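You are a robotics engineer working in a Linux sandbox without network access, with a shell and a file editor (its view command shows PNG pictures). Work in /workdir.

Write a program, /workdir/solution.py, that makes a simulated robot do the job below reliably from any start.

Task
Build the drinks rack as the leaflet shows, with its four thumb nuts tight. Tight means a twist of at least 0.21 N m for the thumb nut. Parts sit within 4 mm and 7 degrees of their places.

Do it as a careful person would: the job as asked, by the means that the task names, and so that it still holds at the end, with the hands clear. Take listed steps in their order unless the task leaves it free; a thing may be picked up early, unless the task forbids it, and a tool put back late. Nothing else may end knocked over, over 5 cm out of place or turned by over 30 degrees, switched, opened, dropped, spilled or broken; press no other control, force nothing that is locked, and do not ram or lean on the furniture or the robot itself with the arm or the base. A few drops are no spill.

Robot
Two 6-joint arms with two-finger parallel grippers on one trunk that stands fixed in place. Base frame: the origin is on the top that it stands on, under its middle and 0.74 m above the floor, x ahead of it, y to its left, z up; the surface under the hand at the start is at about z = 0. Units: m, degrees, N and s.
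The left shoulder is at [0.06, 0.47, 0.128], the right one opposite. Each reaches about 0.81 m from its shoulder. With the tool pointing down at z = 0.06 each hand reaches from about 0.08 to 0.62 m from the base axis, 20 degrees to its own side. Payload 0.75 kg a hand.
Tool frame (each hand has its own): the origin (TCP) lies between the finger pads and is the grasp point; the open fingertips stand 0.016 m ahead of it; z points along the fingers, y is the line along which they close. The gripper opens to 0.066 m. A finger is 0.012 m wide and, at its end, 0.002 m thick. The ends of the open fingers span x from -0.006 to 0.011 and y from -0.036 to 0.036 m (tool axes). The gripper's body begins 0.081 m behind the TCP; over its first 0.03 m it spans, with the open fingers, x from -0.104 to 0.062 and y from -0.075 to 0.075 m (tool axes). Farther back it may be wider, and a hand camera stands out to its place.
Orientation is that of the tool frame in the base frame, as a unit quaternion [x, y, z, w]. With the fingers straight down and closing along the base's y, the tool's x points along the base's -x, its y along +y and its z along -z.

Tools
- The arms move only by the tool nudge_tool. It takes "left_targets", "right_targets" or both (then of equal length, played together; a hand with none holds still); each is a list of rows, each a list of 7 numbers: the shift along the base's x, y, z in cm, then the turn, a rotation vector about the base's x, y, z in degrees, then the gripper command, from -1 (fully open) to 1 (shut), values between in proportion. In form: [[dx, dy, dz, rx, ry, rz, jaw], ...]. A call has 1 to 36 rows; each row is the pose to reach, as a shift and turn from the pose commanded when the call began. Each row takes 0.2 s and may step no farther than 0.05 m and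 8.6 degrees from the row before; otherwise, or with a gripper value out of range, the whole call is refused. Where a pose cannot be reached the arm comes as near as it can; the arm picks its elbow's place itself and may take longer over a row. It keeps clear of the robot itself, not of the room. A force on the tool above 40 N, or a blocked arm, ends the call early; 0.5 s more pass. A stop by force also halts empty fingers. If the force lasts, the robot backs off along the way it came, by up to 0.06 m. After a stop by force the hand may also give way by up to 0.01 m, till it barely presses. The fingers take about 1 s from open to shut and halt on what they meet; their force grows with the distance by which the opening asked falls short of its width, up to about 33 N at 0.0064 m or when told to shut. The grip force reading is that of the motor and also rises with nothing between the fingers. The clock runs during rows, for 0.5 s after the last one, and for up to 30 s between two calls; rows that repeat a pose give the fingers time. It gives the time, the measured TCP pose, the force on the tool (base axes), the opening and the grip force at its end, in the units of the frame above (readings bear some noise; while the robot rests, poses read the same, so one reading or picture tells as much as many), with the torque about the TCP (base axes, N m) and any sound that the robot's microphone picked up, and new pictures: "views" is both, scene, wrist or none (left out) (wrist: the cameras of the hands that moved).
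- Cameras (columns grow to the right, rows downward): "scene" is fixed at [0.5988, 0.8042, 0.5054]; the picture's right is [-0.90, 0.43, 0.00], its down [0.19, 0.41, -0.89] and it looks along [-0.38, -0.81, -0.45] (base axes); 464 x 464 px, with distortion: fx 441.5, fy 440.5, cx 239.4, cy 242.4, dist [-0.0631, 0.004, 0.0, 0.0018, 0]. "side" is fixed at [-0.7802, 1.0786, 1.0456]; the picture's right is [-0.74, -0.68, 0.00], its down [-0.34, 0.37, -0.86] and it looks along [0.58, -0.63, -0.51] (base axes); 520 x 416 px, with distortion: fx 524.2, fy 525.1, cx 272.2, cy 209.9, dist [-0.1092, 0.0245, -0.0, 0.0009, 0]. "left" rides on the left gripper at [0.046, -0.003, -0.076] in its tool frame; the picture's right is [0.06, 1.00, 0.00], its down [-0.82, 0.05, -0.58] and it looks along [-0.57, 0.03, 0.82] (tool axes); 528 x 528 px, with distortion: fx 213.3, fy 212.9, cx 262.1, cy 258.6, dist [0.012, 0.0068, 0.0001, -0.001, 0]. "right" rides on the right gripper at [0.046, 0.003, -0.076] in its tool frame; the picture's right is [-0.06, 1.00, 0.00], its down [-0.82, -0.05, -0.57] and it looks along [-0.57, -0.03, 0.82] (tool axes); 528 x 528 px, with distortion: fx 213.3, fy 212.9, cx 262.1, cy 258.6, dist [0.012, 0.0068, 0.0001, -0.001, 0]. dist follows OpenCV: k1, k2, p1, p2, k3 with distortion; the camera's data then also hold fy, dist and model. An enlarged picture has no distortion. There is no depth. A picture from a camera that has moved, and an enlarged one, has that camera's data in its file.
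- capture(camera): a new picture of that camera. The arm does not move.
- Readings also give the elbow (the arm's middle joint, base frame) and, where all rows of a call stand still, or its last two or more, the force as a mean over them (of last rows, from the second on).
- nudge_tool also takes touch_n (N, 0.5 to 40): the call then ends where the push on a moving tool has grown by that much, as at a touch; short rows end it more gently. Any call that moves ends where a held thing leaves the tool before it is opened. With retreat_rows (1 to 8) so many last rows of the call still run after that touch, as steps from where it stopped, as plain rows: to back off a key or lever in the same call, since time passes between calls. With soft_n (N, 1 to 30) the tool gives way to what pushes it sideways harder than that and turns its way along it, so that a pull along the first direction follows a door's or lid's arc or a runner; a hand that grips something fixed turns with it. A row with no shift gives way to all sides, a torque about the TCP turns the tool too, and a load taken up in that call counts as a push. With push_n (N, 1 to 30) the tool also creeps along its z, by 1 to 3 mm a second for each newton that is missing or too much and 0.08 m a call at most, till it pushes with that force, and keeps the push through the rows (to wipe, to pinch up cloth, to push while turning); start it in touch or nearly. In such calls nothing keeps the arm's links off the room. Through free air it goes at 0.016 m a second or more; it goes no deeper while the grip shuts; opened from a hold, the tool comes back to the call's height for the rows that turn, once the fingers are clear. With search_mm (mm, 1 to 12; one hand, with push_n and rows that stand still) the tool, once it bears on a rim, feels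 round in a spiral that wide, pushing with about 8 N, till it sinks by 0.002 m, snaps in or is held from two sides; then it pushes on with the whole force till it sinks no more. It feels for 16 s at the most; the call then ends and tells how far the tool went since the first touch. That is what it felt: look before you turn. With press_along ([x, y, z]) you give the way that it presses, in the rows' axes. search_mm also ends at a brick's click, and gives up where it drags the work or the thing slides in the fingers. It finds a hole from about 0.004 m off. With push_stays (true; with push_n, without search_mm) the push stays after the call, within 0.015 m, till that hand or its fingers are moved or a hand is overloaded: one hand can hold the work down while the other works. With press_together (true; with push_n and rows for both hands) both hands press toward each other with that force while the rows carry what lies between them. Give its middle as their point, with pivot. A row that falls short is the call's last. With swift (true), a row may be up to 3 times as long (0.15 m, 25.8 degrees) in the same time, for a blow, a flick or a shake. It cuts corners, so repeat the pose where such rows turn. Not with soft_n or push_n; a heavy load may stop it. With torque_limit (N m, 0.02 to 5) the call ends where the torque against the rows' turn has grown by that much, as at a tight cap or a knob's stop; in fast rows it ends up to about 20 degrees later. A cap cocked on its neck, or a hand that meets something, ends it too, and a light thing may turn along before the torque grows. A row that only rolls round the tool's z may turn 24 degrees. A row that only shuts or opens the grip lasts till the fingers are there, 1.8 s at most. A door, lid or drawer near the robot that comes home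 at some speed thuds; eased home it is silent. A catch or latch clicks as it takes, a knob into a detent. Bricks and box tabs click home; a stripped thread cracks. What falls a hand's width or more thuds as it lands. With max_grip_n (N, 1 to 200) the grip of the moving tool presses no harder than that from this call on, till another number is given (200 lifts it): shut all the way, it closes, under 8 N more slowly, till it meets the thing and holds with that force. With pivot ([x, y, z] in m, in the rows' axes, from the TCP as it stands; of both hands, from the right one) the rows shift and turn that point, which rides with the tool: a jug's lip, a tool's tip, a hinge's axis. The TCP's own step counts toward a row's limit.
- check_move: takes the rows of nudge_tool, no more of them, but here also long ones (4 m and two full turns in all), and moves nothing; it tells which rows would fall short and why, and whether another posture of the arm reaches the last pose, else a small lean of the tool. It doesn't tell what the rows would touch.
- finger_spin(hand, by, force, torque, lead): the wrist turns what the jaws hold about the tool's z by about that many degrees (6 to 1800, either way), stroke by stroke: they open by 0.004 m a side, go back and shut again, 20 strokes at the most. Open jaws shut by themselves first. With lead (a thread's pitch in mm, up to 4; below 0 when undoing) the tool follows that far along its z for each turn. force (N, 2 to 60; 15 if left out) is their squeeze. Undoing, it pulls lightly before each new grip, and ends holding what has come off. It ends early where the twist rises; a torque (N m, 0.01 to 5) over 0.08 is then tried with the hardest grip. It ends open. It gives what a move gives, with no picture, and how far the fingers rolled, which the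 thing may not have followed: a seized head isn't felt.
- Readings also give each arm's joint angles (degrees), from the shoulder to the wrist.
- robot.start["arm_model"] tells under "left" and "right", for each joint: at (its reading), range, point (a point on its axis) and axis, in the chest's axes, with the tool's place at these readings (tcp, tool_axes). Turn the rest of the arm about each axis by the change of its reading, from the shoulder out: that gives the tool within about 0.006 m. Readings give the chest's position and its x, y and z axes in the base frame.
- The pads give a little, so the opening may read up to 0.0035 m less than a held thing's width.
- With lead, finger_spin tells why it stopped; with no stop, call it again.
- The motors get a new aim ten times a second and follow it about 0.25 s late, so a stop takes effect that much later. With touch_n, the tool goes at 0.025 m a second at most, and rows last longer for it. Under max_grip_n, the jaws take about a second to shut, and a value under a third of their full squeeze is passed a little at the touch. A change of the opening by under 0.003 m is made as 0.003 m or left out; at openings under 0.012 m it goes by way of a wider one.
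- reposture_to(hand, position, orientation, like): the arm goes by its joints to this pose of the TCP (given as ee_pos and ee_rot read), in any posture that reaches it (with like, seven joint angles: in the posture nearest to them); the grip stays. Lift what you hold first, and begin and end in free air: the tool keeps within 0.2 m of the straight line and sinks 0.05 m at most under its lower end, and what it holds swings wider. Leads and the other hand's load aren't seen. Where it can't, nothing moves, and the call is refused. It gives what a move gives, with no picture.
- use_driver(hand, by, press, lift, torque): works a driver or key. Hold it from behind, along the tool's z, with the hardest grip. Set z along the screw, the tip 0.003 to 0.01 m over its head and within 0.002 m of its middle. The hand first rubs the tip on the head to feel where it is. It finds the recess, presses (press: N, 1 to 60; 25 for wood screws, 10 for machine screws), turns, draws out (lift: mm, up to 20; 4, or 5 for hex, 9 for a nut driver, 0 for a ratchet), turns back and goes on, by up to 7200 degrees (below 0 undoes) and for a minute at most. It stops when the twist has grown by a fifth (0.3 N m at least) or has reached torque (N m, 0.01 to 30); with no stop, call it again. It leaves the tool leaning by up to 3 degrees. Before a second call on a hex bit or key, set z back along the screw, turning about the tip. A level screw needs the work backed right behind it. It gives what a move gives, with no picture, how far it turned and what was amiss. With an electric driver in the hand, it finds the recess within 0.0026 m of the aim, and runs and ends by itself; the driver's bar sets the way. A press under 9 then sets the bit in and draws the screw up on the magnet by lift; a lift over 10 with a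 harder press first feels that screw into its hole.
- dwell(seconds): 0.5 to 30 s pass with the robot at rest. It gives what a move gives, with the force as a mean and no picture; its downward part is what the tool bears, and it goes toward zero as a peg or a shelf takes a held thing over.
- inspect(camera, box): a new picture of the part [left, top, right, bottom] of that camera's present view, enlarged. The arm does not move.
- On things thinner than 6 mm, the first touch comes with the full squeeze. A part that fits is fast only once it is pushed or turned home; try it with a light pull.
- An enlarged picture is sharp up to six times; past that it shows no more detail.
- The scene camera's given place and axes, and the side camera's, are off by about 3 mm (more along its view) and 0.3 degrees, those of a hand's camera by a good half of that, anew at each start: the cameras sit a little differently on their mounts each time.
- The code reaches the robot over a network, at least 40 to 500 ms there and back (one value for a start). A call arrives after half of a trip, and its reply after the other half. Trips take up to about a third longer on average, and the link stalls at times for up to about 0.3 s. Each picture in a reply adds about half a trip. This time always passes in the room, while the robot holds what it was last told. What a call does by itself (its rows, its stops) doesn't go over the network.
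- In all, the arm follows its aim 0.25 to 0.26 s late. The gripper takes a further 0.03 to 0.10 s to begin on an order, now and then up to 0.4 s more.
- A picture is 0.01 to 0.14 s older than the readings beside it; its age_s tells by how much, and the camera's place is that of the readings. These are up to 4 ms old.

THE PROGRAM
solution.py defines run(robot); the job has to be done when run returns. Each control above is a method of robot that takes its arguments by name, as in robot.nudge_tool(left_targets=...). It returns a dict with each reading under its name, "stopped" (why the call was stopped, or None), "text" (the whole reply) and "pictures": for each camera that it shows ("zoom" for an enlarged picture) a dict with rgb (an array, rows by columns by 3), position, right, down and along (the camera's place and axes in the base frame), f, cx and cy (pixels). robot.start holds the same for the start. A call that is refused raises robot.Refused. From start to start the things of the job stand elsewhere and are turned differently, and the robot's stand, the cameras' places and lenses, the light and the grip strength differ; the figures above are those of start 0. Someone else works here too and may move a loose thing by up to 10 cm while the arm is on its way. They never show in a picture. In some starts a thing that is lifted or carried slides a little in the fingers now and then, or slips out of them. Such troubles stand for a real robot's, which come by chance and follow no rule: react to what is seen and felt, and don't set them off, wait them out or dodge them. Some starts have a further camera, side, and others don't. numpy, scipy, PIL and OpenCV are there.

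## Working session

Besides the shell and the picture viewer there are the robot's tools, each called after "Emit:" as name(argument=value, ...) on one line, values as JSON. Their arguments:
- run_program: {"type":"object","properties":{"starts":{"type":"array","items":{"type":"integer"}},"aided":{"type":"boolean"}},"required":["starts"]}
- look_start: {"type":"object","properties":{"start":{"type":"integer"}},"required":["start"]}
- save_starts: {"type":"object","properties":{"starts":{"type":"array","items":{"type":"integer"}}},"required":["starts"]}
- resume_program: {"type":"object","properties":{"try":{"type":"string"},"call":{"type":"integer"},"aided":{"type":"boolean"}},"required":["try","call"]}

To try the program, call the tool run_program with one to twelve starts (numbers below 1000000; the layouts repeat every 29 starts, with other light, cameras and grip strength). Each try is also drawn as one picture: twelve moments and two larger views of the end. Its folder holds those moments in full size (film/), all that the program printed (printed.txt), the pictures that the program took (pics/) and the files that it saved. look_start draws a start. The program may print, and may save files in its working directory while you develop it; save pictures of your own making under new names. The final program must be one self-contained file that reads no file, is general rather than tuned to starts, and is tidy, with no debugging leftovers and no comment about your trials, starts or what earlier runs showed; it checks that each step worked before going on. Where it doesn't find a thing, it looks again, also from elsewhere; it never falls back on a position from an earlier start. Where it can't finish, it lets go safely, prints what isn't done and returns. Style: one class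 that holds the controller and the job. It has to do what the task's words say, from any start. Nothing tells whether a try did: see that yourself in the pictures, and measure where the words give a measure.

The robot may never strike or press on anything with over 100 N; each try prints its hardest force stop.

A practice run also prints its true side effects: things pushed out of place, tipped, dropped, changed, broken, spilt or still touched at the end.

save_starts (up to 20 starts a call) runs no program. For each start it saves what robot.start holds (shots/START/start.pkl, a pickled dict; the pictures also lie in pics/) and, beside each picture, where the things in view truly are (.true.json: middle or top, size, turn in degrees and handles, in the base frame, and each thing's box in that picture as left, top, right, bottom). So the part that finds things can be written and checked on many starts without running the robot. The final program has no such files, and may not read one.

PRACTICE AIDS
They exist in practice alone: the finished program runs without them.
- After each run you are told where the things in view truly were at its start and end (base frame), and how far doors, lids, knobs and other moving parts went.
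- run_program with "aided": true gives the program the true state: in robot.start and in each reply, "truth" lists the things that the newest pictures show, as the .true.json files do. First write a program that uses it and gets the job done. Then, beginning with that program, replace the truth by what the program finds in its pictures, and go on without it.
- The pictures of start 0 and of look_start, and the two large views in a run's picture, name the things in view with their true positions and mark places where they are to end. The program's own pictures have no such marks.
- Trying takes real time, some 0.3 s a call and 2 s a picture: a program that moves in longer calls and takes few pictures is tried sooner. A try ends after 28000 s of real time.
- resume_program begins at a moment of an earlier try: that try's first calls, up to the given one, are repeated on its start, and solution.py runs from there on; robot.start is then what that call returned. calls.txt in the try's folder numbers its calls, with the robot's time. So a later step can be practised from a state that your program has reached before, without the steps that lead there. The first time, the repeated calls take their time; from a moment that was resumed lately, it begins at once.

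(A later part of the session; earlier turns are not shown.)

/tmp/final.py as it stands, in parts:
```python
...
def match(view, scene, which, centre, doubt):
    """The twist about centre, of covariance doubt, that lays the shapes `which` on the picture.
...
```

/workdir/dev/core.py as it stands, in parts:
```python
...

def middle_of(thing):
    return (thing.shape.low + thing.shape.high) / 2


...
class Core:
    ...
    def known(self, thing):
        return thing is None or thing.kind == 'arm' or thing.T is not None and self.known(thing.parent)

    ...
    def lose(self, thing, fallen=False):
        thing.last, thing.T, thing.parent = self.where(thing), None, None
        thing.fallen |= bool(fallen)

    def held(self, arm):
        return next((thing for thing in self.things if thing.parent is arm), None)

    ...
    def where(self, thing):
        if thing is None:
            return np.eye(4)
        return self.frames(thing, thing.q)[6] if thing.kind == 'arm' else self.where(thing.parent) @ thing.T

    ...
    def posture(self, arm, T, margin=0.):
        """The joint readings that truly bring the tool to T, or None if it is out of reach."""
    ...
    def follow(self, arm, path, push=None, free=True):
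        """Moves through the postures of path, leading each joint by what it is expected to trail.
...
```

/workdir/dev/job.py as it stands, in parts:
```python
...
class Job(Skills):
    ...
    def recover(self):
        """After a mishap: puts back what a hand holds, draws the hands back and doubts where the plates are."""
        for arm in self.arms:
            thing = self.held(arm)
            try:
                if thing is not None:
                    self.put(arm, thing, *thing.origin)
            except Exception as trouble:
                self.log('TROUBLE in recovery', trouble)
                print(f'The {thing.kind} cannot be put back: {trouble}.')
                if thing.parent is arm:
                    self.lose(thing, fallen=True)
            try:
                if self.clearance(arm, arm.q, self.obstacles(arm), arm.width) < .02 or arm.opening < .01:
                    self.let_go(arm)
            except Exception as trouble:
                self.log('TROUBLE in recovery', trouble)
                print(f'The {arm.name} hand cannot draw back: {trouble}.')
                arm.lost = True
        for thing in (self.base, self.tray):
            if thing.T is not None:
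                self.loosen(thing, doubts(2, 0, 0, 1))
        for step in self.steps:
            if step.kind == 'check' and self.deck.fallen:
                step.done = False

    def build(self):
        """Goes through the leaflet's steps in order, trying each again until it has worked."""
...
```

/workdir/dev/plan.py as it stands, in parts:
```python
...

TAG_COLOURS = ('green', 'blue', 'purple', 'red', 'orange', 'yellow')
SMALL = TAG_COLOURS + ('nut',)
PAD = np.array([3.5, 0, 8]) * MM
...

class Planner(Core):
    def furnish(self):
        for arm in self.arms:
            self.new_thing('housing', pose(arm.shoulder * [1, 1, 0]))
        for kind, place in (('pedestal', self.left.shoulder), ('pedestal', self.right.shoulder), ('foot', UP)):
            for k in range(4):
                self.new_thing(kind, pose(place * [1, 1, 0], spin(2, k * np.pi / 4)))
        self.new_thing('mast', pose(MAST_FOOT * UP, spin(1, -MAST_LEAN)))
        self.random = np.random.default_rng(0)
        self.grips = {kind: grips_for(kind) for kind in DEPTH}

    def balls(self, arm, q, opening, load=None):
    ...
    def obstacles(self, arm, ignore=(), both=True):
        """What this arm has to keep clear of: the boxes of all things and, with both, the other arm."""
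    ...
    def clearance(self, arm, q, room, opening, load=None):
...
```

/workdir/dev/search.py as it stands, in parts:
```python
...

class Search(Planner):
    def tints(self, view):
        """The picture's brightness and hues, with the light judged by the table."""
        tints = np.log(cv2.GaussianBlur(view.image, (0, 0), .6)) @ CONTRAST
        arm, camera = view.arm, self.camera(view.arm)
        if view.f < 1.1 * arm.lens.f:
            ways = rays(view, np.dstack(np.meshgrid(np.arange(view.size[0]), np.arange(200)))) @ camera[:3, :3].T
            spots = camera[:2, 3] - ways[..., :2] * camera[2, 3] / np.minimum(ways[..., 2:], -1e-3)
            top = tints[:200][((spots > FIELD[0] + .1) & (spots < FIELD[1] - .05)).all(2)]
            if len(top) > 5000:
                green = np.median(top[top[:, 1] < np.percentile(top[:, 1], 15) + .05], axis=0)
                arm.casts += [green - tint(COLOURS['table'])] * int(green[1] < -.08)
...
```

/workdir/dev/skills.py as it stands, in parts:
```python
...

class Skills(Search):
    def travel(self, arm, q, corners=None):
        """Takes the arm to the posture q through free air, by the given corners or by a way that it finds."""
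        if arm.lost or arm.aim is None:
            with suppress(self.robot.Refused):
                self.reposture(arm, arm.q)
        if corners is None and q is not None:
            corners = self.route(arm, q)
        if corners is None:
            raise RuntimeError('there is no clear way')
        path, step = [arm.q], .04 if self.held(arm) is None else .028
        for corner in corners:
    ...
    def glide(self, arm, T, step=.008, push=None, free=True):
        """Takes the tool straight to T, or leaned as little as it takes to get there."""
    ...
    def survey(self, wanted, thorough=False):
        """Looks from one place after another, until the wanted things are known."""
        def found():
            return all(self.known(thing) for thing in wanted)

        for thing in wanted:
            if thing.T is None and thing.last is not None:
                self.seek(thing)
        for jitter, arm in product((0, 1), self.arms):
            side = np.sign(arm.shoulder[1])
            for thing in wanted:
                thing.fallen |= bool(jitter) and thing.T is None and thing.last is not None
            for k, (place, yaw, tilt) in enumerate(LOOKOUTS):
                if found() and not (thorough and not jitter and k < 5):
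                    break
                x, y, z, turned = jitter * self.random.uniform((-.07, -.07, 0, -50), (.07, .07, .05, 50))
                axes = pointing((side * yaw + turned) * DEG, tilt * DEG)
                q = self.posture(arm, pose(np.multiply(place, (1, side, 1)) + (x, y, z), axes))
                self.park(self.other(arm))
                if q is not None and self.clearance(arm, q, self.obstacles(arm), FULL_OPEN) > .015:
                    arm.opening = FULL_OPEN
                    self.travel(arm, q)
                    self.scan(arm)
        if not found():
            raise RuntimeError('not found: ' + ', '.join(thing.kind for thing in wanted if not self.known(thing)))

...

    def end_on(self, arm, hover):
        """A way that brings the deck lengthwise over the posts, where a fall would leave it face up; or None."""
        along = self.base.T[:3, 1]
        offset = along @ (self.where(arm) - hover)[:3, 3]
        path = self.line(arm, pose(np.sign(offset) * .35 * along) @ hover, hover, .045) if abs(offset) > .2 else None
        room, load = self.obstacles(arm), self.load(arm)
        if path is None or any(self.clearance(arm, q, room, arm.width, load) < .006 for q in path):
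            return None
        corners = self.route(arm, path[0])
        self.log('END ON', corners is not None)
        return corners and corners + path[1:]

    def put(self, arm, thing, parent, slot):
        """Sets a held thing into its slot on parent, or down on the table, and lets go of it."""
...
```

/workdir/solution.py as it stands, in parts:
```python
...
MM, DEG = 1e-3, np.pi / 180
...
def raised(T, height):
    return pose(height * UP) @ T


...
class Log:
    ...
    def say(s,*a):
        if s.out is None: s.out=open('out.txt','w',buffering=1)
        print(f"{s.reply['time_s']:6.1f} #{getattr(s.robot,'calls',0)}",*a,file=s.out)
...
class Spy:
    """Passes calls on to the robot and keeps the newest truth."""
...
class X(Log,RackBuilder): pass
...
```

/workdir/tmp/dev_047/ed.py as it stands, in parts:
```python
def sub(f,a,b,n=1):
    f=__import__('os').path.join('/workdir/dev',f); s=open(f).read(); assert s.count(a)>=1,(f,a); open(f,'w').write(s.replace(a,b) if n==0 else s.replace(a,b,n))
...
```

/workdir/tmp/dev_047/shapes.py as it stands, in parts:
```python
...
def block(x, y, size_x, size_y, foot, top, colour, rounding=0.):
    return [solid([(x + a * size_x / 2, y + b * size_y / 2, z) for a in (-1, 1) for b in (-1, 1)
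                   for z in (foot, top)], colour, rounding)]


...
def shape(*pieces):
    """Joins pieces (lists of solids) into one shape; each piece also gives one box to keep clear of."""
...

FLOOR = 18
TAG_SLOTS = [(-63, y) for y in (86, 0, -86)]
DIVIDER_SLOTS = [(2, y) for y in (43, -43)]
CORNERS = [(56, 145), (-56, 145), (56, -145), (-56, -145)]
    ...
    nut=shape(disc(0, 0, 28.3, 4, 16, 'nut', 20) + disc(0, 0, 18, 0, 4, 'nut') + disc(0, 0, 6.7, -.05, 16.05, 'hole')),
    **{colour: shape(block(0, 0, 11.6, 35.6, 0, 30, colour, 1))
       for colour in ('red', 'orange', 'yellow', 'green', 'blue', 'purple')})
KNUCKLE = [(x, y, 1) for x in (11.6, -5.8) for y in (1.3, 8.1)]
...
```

View /workdir/runs/048_start118/film.png

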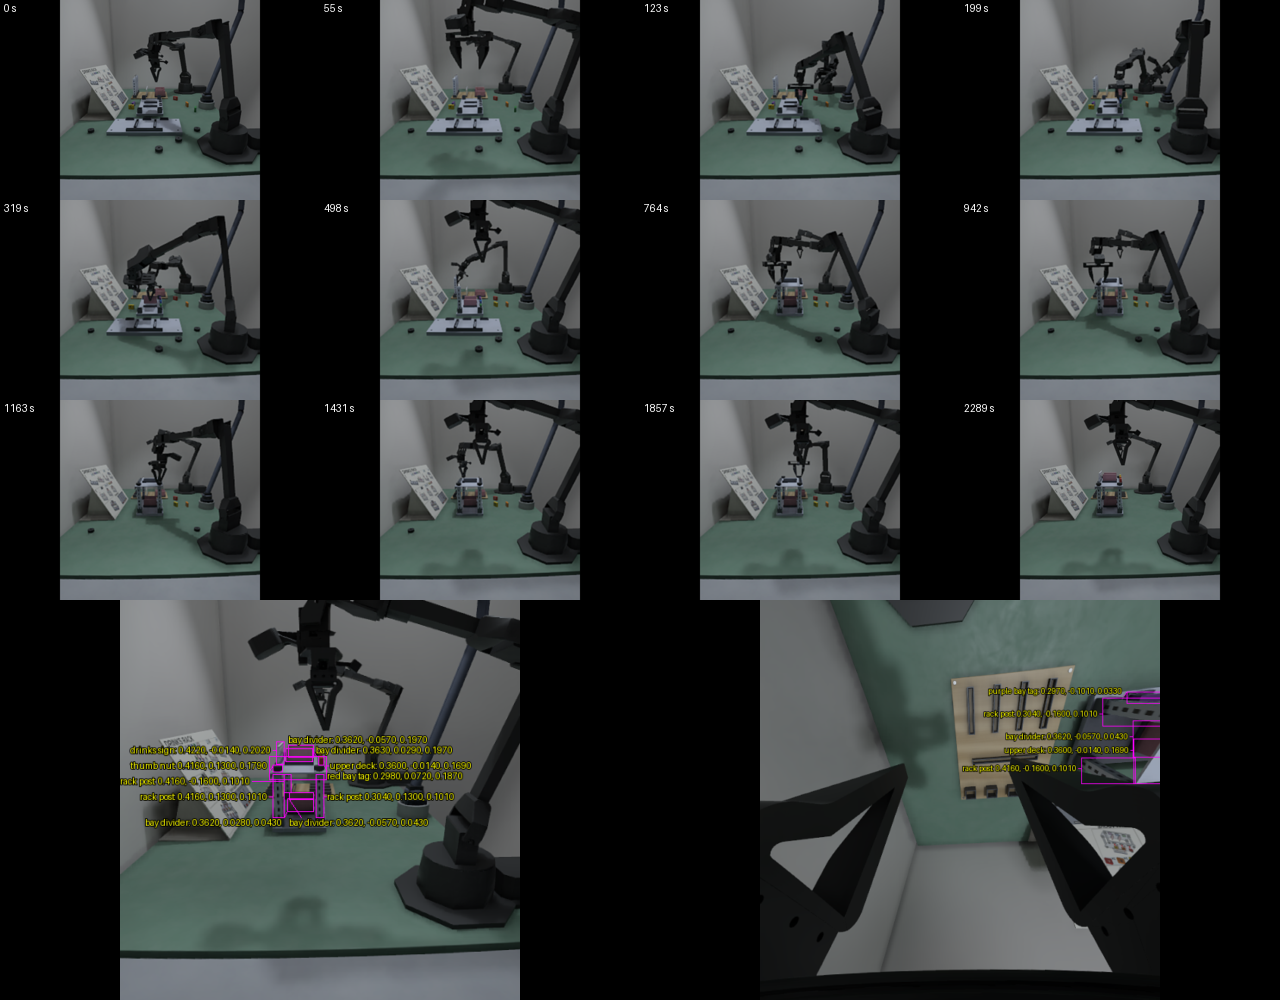

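```bash
cd /workdir; python3 - <<'E'
import re
for run,a,b in(('048_start127',425,608),('048_start128',455,820)):
    cur=None
    for l in open(f'runs/{run}/out.txt'):
        m=re.match(r'\s*([\d.]+) #(\d+)\s+(.*)',l)
        if not m or not a<=int(m[2])<b: continue
        t=m[3]
        if t.startswith('SCREW'):
            h=float(t.split()[2]); cur=h<0.3
            if cur: print('\n',run,'#'+m[2],t[:110],end='\n     ')
        elif t.startswith('twist') and cur:
            p=t.split(); print(f'{p[1]}:{p[2]}',end=' ')
        elif t.startswith('PLAN'): print('\n',t[:40])
E
```

```text
 PLAN nut left left tilt 0 0.028 0.0 Fals

 048_start127 #551 SCREW height 0.13 miss [ 0.17  0.68  0.6   0.1  -0.13  0.03] 0.0269 22.2
     11:0.009 264:-0.005 275:-0.005 286:-0.035 
 048_start127 #561 SCREW height -0.79 miss [-1.1  -0.61  2.6  -0.06 -0.14 -0.32] 0.0266 22.3
     11:0.005 23:-0.014 34:-0.005 45:0.005 57:0.006 68:0.045 79:0.005 90:0.064 102:0.093 107:0.023 118:0.069 130:0.099 135:0.07 140:0.11 145:0.188 148:0.2 151:0.238 154:0.256 157:0.283 160:0.295 163:0.307 165:0.258 168:0.217 
 048_start127 #596 SCREW height -1.22 miss [-0.    0.83 -1.    0.09  0.03 -0.06] 0.0269 21.7
     11:0.29 14:0.295 17:0.275 20:0.24 
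 PLAN nut left left tilt 0 0.028 0.0 Fals

 048_start128 #570 SCREW height -0.08 miss [-0.5  -0.02 -0.1  -0.14  0.06  0.02] 0.027 22.8
     12:0.01 187:0.031 198:0.021 210:0.028 221:0.027 233:0.016 244:-0.004 256:-0.016 267:0.006 279:-0.005 291:-0.005 
 048_start128 #590 SCREW height -0.8 miss [ 0.2  -0.41 -1.11 -0.13  0.06 -0.01] 0.0265 23.4
     12:-0.015 23:0.025 35:0.025 46:-0.015 58:-0.004 69:-0.024 81:-0.014 92:-0.005 104:-0.008 115:0.016 126:0.077 131:0.146 137:0.195 140:0.235 143:0.257 146:0.252 149:0.271 153:0.275 156:0.27 159:0.247 
 048_start128 #622 SCREW height -1.22 miss [ 0.34 -0.28 -0.28 -0.28 -0.12  0.14] 0.0263 23.1
     11:0.255 14:0.215 18:0.205 
 048_start128 #629 SCREW height -1.32 miss [ 1.18  0.17 -1.78 -0.23  0.11 -0.91] 0.0263 23.3
     11:0.235 15:0.195 18:0.175 
 048_start128 #636 SCREW height -1.4 miss [ 0.31  2.28 -1.02  0.01  0.22 -1.16] 0.0263 22.9
     11:0.225 15:0.195 18:0.185 
 048_start128 #643 SCREW height -1.26 miss [ 0.13  1.    0.19 -0.2  -0.04 -0.91] 0.0263 23.1
     11:0.235 15:0.215 18:0.195 
 PLAN nut left left tilt 0 0.028 0.0 Fals

 048_start128 #761 SCREW height 0.22 miss [ 0.56 -0.22 -0.98 -0.03 -0.12  0.06] 0.0264 23.0
     12:0.001 290:0.0 
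 048_start128 #769 SCREW height -0.53 miss [ 0.4   0.08 -1.28 -0.04 -0.13 -0.86] 0.0269 23.3
     12:-0.06 23:-0.02 35:0.0 46:-0.01 58:-0.0 70:0.009 81:0.01 93:-0.03 104:0.01 116:0.049 128:0.08 133:0.175 138:0.22 142:0.249 145:0.209 148:0.141 
 048_start128 #789 SCREW height -1.04 miss [ 0.15 -0.14 -0.56 -0.12 -0.22 -1.34] 0.0269 23.1
     11:0.21 14:0.245 17:0.275 20:0.305 23:0.285 26:0.27 
 048_start128 #807 SCREW height -0.95 miss [ 0.3   0.52  0.21  0.04 -0.04 -0.03] 0.0268 22.9
     11:0.13 17:0.08 22:0.22 25:0.31 28:0.305 31:0.24 
```

```bash
cd /workdir; for r in "128 390 455" "137 384 447" "126 350 420"; do set -- $r; echo == $1; awk -v a=$2 -v b=$3 '{n=substr($2,2)+0; if(n>=a&&n<=b)print}' runs/048_start$1/out.txt | grep "TROUBLE\|PLAN\|FOUND\|EXAMINED\|tumbled\|ASTRAY\|GONE\|END ON\|PINCH\|merits" | cut -c1-150; done; for d in runs/04[678]*; do grep -h SCREW $d/out.txt | awk '{print $NF}' | sort -n | awk '{a[NR]=$1} END{printf "%s ", a[int(NR/2)+1]}'; done
```

```text
== 128
 609.0 #392 END ON True
 612.8 #394 TROUBLE the deck slipped out of the fingers
 621.8 #400   tumbled 1.5530420479665512 [398.17 310.54  27.48] [ 0.01 -0.03  1.  ]
 627.4 #402   merits [333.  -10.5]
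 627.4 #402 EXAMINED deck [402.1  304.96  15.07] [0. 0. 1.]
 653.4 #415 PLAN deck left left tilt 10 0.012 1.0 False [402.11 305.01   0.06] [360.93 -15.14 152.99]
 672.3 #428 END ON True
 711.4 #455 PLAN nut left left tilt 0 0.028 0.0 False [202.57 233.27  -0.18] [418.38 128.4  177.9 ]
== 137
 732.9 #386 END ON True
 739.0 #388 TROUBLE the deck slipped out of the fingers
 748.1 #394   tumbled 0.9531619402555884 [117.05 234.95  30.38] [ 0.01 -0.05  1.  ]
 754.9 #396   merits [303.  30.]
 754.9 #396 EXAMINED deck [116.05 230.97  15.96] [0. 0. 1.]
 780.0 #408 PLAN deck right right tilt 40 0.012 2.6 False [116.12 230.9    0.94] [359.23 -66.05 152.99]
 850.0 #447 PLAN nut left left tilt 0 0.028 1.3 False [258.16 348.51  -0.08] [414.84  79.59 177.67]
== 126
 519.8 #355 TROUBLE the post slipped out of the fingers
 530.3 #361   tumbled post 1 0.143 [ 524.43 -229.9    78.8 ] [ 0.3  -0.95 -0.12]
 540.5 #364   tumbled post 2 0.206 [ 540.9  -207.88   14.11] [-0.15  0.99 -0.  ]
 540.5 #365 FOUND post [ 543.05 -207.18   12.17] [-0.12  0.99  0.01]
 547.0 #367   merits [171.5 112.  103.   49.   68.  107. ]
 547.0 #367 EXAMINED post [ 543.23 -207.6    13.17] [-0.12  0.99  0.  ]
 547.0 #367 PLAN post right left tilt -35 0.02 19.3 False [ 552.83 -290.05   12.9 ] [ 310.19 -156.8    17.97]
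 578.8 #384   merits [59.  17.5 30.5 27.  23.5 25.5]
     27.9 33.1 33.0 33.0 21.0 33.0 20.1 29.9 29.9 27.1 33.0 33.0 28.9 22.1 32.9 33.0 31.0 33.0 21.9 23.1 33.1 
```

```bash
cd /workdir; cp solution.py tmp/solution_048_debug.py; python3 dev/build.py final; python3 -m py_compile solution.py; python3 dev/lint.py solution.py | grep -v "np.log\|U, _\|U @"; grep -n "^ *#" solution.py | cut -c1-150; grep -n "open(\|pickle\|truth\|import \|print(" solution.py | cut -c1-150; sed -n '/^class RackBuilder/,/def new_states/p' solution.py; tail -n 32 solution.py
```

```text
unread attrs []
25:# ---------------------------------------------------------------- poses
83:# ---------------------------------------------------------------- arm
133:# ---------------------------------------------------------------- shapes (lengths in mm)
241:# ---------------------------------------------------------------- matching shapes to pictures
242:# A scene is a list of (shape, pose in the camera's frame).
421:# ---------------------------------------------------------------- the arms' figures
427:# What is estimated for each arm: joint offsets, the stand's place, the camera's mount, and
428:# joint offsets that hold only near the present posture.
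432:# A joint trails its command by: bias + direction * (friction + rubbing * |torque|) + give * torque.
456:# ---------------------------------------------------------------- room taken up by an arm
469:# Balls (x, y, z, radius) round the gripper's body, in the tool's frame, and round the arm's links.
475:# The robot keeps its hands off its own body: heights, and the radii of the barred zones there.
483:# Ways to grip: the part's axis along which the fingers close, its width there, the point down to
484:# which the fingertips go (mm), and how much less the grip is liked.
590:# ---------------------------------------------------------------- finding things
655:# Doubt on a part's pose between the pads, and what is added to it because the part may slide there.
659:# Tool poses from which the left hand (and, mirrored, the right) looks over the table: place, yaw and tilt.
662:# Where (mm, in its own axes) the tool may stand before a grip, in the order of liking.
666:# Flat parts show badly to the hand that holds them, so the other hand looks at their face: its axis.
668:# Poses that look much the same as the true one: half turns (axis, height of their centre in mm) and shifts.
673:# Thumb nuts: the height of one that bears on the deck, its thread's pitch, the wrist's sweep in a stroke,
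674:# the twist (N m) that is asked for, and the rise in the wrist's torque that is aimed at.
707:    # ------------------------------------------------------------ what is believed
800:    # ------------------------------------------------------------ seeing
897:    # ------------------------------------------------------------ moving
1070:    # ------------------------------------------------------------ paths
1131:    # ------------------------------------------------------------ choosing grips
1629:    # ------------------------------------------------------------ looking
1822:    # ------------------------------------------------------------ handling
2021:    # ------------------------------------------------------------ nuts
2103:    # ------------------------------------------------------------ the job
9:from contextlib import suppress
10:from functools import cache
11:from heapq import heappop, heappush
12:from itertools import islice, product, takewhile, zip_longest
13:from types import SimpleNamespace as Record
15:import cv2
16:import numpy as np
17:from scipy.spatial import ConvexHull
18:from scipy.spatial.distance import cdist
19:from scipy.spatial.transform import Rotation
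1490:    def in_the_open(self, thing):
1502:        shown = self.in_the_open(thing) and self.seen(arm, self.where(arm), thing) > .3
1510:            fit.good = fit.score > .62 and fit.count > 25 and cover > .45 and self.in_the_open(thing)
1705:            if eye is not None and self.in_the_open(thing):
2239:                print(f'The {thing.kind} cannot be put back: {trouble}.')
2246:                print(f'The {arm.name} hand cannot draw back: {trouble}.')
2266:                print(f'Trying again: {trouble}.')
2274:                print(f'The {arm.name} hand stays where it is: {trouble}.')
2276:        print('Not done: ' + ', '.join(left) + '.' if left else 'The rack is built.')
class RackBuilder:
    """Keeps a picture of the table and of its own errors, and builds the rack step by step."""

    def __init__(self, robot):
        self.wake_up(robot)
        self.furnish()
        self.base, self.deck, self.tray, self.leaflet = map(self.new_thing, ('base', 'deck', 'tray', 'leaflet'))
        for kind, places in (('divider', TRAY_DIVIDERS), ('post', TRAY_POSTS), ('sign', [(0, 0)])):
            for at in places:
                self.new_thing(kind, pose(np.r_[at, 8] * MM), doubts(.5, .1, .3, .5), self.tray)
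        for kind in TAG_COLOURS + ('nut',) * 4:
            self.new_thing(kind)
        self.deck_home = None
        self.write_steps()

    def wake_up(self, robot):
        self.robot = robot
        self.everything, self.caution = [], 0
        self.doubt = np.zeros((0, 0))
        self.left, self.right = self.arms = [self.new_arm(name) for name in ('left', 'right')]
        self.take_readings(robot.start)
        for arm in self.arms:
            picture = robot.start['pictures'][arm.name]
            arm.mount = inverse(pose(arm.shoulder) @ links(arm.q)[6]) @ self.camera_pose(picture)
            arm.lens = Record(f=picture['f'], centre=np.array([picture['cx'], picture['cy']]),
                              size=len(picture['rgb']))
            arm.seen_at = arm.q

    # ------------------------------------------------------------ what is believed

    def new_states(self, deviations):
            if thing.T is not None:
                self.loosen(thing, doubts(2, 0, 0, 1))
        for step in self.steps:
            if step.kind == 'check' and self.deck.fallen:
                step.done = False

    def build(self):
        """Goes through the leaflet's steps in order, trying each again until it has worked."""
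        surveyed = False
        while (step := next((step for step in self.steps if not step.done), None)) and step.tries < 14:
            step.tries += 1
            try:
                if not surveyed:
                    surveyed = True
                    self.survey(self.everything, thorough=True)
                self.carry_out(step)
            except Exception as trouble:
                print(f'Trying again: {trouble}.')
                self.recover()
            if step.done:
                self.caution = 0
        for arm in self.arms:
            try:
                self.park(arm)
            except Exception as trouble:
                print(f'The {arm.name} hand stays where it is: {trouble}.')
        left = [f'{step.kind} on the {step.parent.kind}' for step in self.steps if not step.done]
        print('Not done: ' + ', '.join(left) + '.' if left else 'The rack is built.')


def run(robot):
    RackBuilder(robot).build()
```

```bash
cd /workdir; python3 - <<'E'
import sys,re; sys.path.insert(0,'dev')
from ed import *
sub('plan.py',"TAG_COLOURS = ('green', 'blue', 'purple', 'red', 'orange', 'yellow')\n","")
sub('shapes.py',"FLOOR = 18\n","FLOOR = 18\nTAG_COLOURS = ('green', 'blue', 'purple', 'red', 'orange', 'yellow')\n")
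sub('shapes.py',"""    **{colour: shape(block(0, 0, 11.6, 35.6, 0, 30, colour, 1))
       for colour in ('red', 'orange', 'yellow', 'green', 'blue', 'purple')})""","""    **{colour: shape(block(0, 0, 11.6, 35.6, 0, 30, colour, 1)) for colour in TAG_COLOURS})""")
sub('core.py',"def middle_of(thing):","def name_of(item):\n    return f'{item.kind} tag' if item.kind in TAG_COLOURS else item.kind\n\n\ndef middle_of(thing):")
for f in ('core.py','skills.py','job.py'):
    s=open('dev/'+f).read()
    s=re.sub(r"\{(thing|step)\.kind\}",r"{name_of(\1)}",s)
    s=s.replace("', '.join(thing.kind for thing in wanted if not self.known(thing))","', '.join(name_of(t) for t in wanted if not self.known(t))")
    open('dev/'+f,'w').write(s)
sub('plan.py',"class Planner(Core):\n","class Planner(Core):\n    # ------------------------------------------------------------ keeping clear\n\n")
sub('search.py',"class Search(Planner):\n","class Search(Planner):\n    # ------------------------------------------------------------ finding things\n\n")
sub('skills.py',"class Skills(Search):\n","class Skills(Search):\n    # ------------------------------------------------------------ guided moves\n\n")
sub('search.py',"# ---------------------------------------------------------------- finding things\n\nCELL","# ---------------------------------------------------------------- colours and looks\n\nCELL")
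sub('skills.py',"# Doubt on a part's pose between the pads","# ---------------------------------------------------------------- figures for looking and handling\n\n# Doubt on a part's pose between the pads")
sub('skills.py',"    def end_on(self, arm, hover):",'''    def lower(self, arm, thing):
        """Takes a held thing that has nowhere to go straight down to what lies below, to be left there."""
        room, load = self.obstacles(arm), self.load(arm)
        postures = (self.posture(arm, raised(self.where(arm), -depth)) for depth in np.arange(.004, .5, .004))
        path = takewhile(lambda q: q is not None and self.clearance(arm, q, room, arm.width, load) > -MM, postures)
        self.follow(arm, [arm.q, *path], free=False)
        self.lose(thing, fallen=True)

    def end_on(self, arm, hover):''')
sub('job.py',"""                if thing.parent is arm:
                    self.lose(thing, fallen=True)
            try:
""","""            try:
                if self.held(arm) is not None:
                    self.lower(arm, thing)
""")
E
sed -n '/def recover/,/def build/p' dev/job.py; cat > /tmp/tail.py <<'E'
def run(robot):
    s=X(Spy(robot)); s.steps=s.steps[:2]; n=[2]; put=s.put
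    def bad(arm,thing,parent,slot):
        if n[0]:
            n[0]-=1
            if n[0]: s.glide(arm,raised(s.where(arm),.06))
            raise RuntimeError('test')
        put(arm,thing,parent,slot)
    s.put=bad
    lg=s.let_go
    def let_go(arm): s.say('LETGO',s.where(arm)[:3,3]*1000); lg(arm)
    s.let_go=let_go
    try: s.build()
    except Exception: s.say(traceback.format_exc())
E
python3 dev/build.py debug /tmp/tail.py; python3 -m py_compile solution.py
```

```text
    def recover(self):
        """After a mishap: puts back what a hand holds, draws the hands back and doubts where the plates are."""
        for arm in self.arms:
            thing = self.held(arm)
            try:
                if thing is not None:
                    self.put(arm, thing, *thing.origin)
            except Exception as trouble:
                self.log('TROUBLE in recovery', trouble)
                print(f'The {name_of(thing)} cannot be put back: {trouble}.')
            try:
                if self.held(arm) is not None:
                    self.lower(arm, thing)
                if self.clearance(arm, arm.q, self.obstacles(arm), arm.width) < .02 or arm.opening < .01:
                    self.let_go(arm)
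            except Exception as trouble:
                self.log('TROUBLE in recovery', trouble)
                print(f'The {arm.name} hand cannot draw back: {trouble}.')
                arm.lost = True
        for thing in (self.base, self.tray):
            if thing.T is not None:
                self.loosen(thing, doubts(2, 0, 0, 1))
        for step in self.steps:
            if step.kind == 'check' and self.deck.fallen:
                step.done = False

    def build(self):
```

Emit:
run_program(starts=[3], aided=true)

```text
start 3: the program ran to its end; ended at 215 s after 115 calls; force stops 0; side effects: none; picture: runs/049_start3/film.png
truly, at the start (base frame, m): upper deck middle [0.304, 0.227, 0.015], turned -4.0 degrees; rack post middle [0.445, -0.303, 0.091], turned -90.0 degrees; bay divider middle [0.245, -0.312, 0.033], turned -90.0 degrees; rack post middle [0.445, -0.361, 0.091], turned -90.0 degrees; bay divider middle [0.245, -0.364, 0.033], turned -90.0 degrees; rack post middle [0.445, -0.419, 0.091], turned -90.0 degrees; bay divider middle [0.245, -0.416, 0.033], turned -90.0 degrees; rack post middle [0.445, -0.477, 0.091], turned -90.0 degrees; bay divider middle [0.245, -0.468, 0.033], turned -90.0 degrees; red bay tag middle [0.447, -0.065, 0.015], turned 143.0 degrees; orange bay tag middle [0.137, -0.15, 0.015], turned -175.0 degrees; yellow bay tag middle [0.322, 0.353, 0.015], turned -46.0 degrees; green bay tag middle [0.141, 0.044, 0.015], turned -127.0 degrees; blue bay tag middle [0.431, -0.173, 0.015], turned -177.0 degrees; purple bay tag middle [0.114, -0.203, 0.015], turned -31.0 degrees; drinks sign middle [0.355, -0.39, 0.038], turned -90.0 degrees
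truly, at the end (base frame, m): upper deck middle [0.304, 0.227, 0.015], turned -4.0 degrees; rack post middle [0.445, -0.303, 0.091], turned -90.0 degrees; bay divider middle [0.245, -0.312, 0.033], turned -90.0 degrees; rack post middle [0.445, -0.361, 0.091], turned -90.0 degrees; bay divider middle [0.245, -0.364, 0.033], turned -90.0 degrees; rack post middle [0.445, -0.419, 0.091], turned -90.0 degrees; bay divider middle [0.245, -0.416, 0.033], turned -90.0 degrees; rack post middle [0.445, -0.477, 0.091], turned -90.0 degrees; bay divider middle [0.245, -0.468, 0.033], turned -90.0 degrees; red bay tag middle [0.447, -0.065, 0.015], turned 143.0 degrees; orange bay tag middle [0.137, -0.15, 0.015], turned -175.0 degrees; yellow bay tag middle [0.322, 0.353, 0.015], turned -46.0 degrees; green bay tag middle [0.247, 0.021, 0.033], turned -89.0 degrees; blue bay tag middle [0.431, -0.173, 0.015], turned -177.0 degrees; purple bay tag middle [0.114, -0.203, 0.015], turned -31.0 degrees; drinks sign middle [0.355, -0.39, 0.038], turned -90.0 degrees
Trying again: test.
The green tag cannot be put back: test.
```

```bash
cd /workdir; grep -A300 "PLAN" runs/049_start3/out.txt | grep -v "  pic\|lined\|in hand" | cut -c1-170 | tail -n 50
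```

```text
  88.6 #47 PLAN green right right tilt 0 0.012 0.0 False [147.46  44.36   0.06] [253.44  22.03  17.97]
  94.5 #49   TRUTH green est-true [5.55 1.88 0.01] yaw -0.6 tilt 0.5 0
  97.2 #51   TRUTH green est-true [5.9  2.18 0.03] yaw -0.5 tilt 0.7 0
 108.7 #60   gripped 0.0108 33.0 [ 0.39 -1.54 -1.44 -0.18 -0.05  0.04]
 111.4 #63   TRUTH green est-true [6.03 2.33 0.91] yaw -0.7 tilt 1.7 0
 114.4 #64 TROUBLE test
 114.4 #64 TROUBLE in recovery test
 119.8 #65 LETGO [149.18  46.79  30.31]
 135.7 #71   tumbled green 1 0.106 [150.51  45.28  31.38] [ 0.65  0.76 -0.07]
 145.6 #73   tumbled green 2 0.055 [150.42  41.37  15.47] [ 0.06 -0.04 -1.  ]
 145.6 #74 FOUND green [149.63  42.38  15.69] [ 0.  0. -1.]
 145.6 #74   TRUTH green est-true [6.63 0.38 0.69] yaw -0.5 tilt 179.9 0
 150.3 #76   letter -3.642813267813267
 150.3 #76   merits [0.  0.5]
 150.3 #76 EXAMINED green [150.25  42.23  15.75] [-0.02  0.01  1.  ]
 150.3 #76   TRUTH green est-true [7.25 0.23 0.75] yaw -0.8 tilt 1.1 0
 150.3 #76 PLAN green right right tilt 0 0.012 0.0 False [150.5   42.11   0.75] [252.97  21.6   17.97]
 168.2 #80   TRUTH green est-true [6.6  1.05 0.39] yaw -0.6 tilt 0.5 0
 170.8 #82   TRUTH green est-true [6.62 1.29 0.36] yaw -0.5 tilt 0.5 0
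 177.9 #87   gripped 0.0108 33.5 [-1.3   1.14 -0.09  0.02  0.04  0.32]
 180.6 #90   TRUTH green est-true [5.84 1.17 0.93] yaw -0.6 tilt 1.4 1
 191.4 #94   TRUTH green est-true [ 6.63  0.56 -0.32] yaw -0.2 tilt 2.1 2
 194.7 #98   TRUTH green est-true [6.41 0.75 0.35] yaw -0.8 tilt 0.3 1
 205.8 #107   entered [ 0.31  0.83  2.16  0.18 -0.27  0.12] [-0.4, 0.3, 1.7]
 207.5 #108   seated [ 0.06  0.72  0.45  0.18 -0.1   0.27] [-1.5, -1.5, 8.5]
 207.5 #110   TRUTH green est-true [6.6  0.56 0.27] yaw -0.9 tilt 0.2 0
 207.5 #111   short [ 0.05 -0.2   0.38 -0.19 -0.12  0.34]
 207.5 #111 LETGO [253.65  25.1   43.51]
 214.6 #115   TRUTH green est-true [ 6.58  0.59 -0.39] yaw -1.1 tilt 0.3 0
 214.6 #115   placed [-0.03 -0.   -0.39  0.27 -0.14 -0.  ]
 214.6 #115 SAVED 115
 214.6 #115 Traceback (most recent call last):
  File "solution.py", line 2442, in run
    try: s.build()
         ~~~~~~~^^
  File "solution.py", line 2337, in build
    self.log('step')
    ~~~~~~~~^^^^^^^^
  File "solution.py", line 2388, in log
    elif what=='step': s.save()
                       ~~~~~~^^
  File "solution.py", line 2407, in _save
    ~~~~~~~~~~~^^^^^^^^^^^^^^^^^^^^^^^^^^^^^^^^^^^^^^^^^^^^^^^^^^^^^^^^^^^^^^^^^^^^^^^^^^^^^^^^^^^^^^^^^^^^^^^^^^^^^^^^^^^^^^^^^^^^^^^^^^^^^^^^^^^^^^^^^^^^^^^^^^^^^^^^^^^
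AttributeError: Can't get local object 'run.<locals>.bad'
```

```bash
cd /workdir; python3 dev/build.py final; python3 -m py_compile solution.py; python3 dev/lint.py solution.py | grep -v "np.log\|U, _\|U @"; timeout 100 python3 dev/dry.py 106 107 1 | cut -c1-100; md5sum solution.py; cp solution.py tmp/final_050.py; cp -r dev tmp/dev_050; wc -l solution.py; pgrep -af dry.py
```

```text
unread attrs []
106 True 21 s slowest 1.1 dist 71 []
e661e0fcc59b1e535da4ffebfa656853  solution.py
2299 solution.py
```

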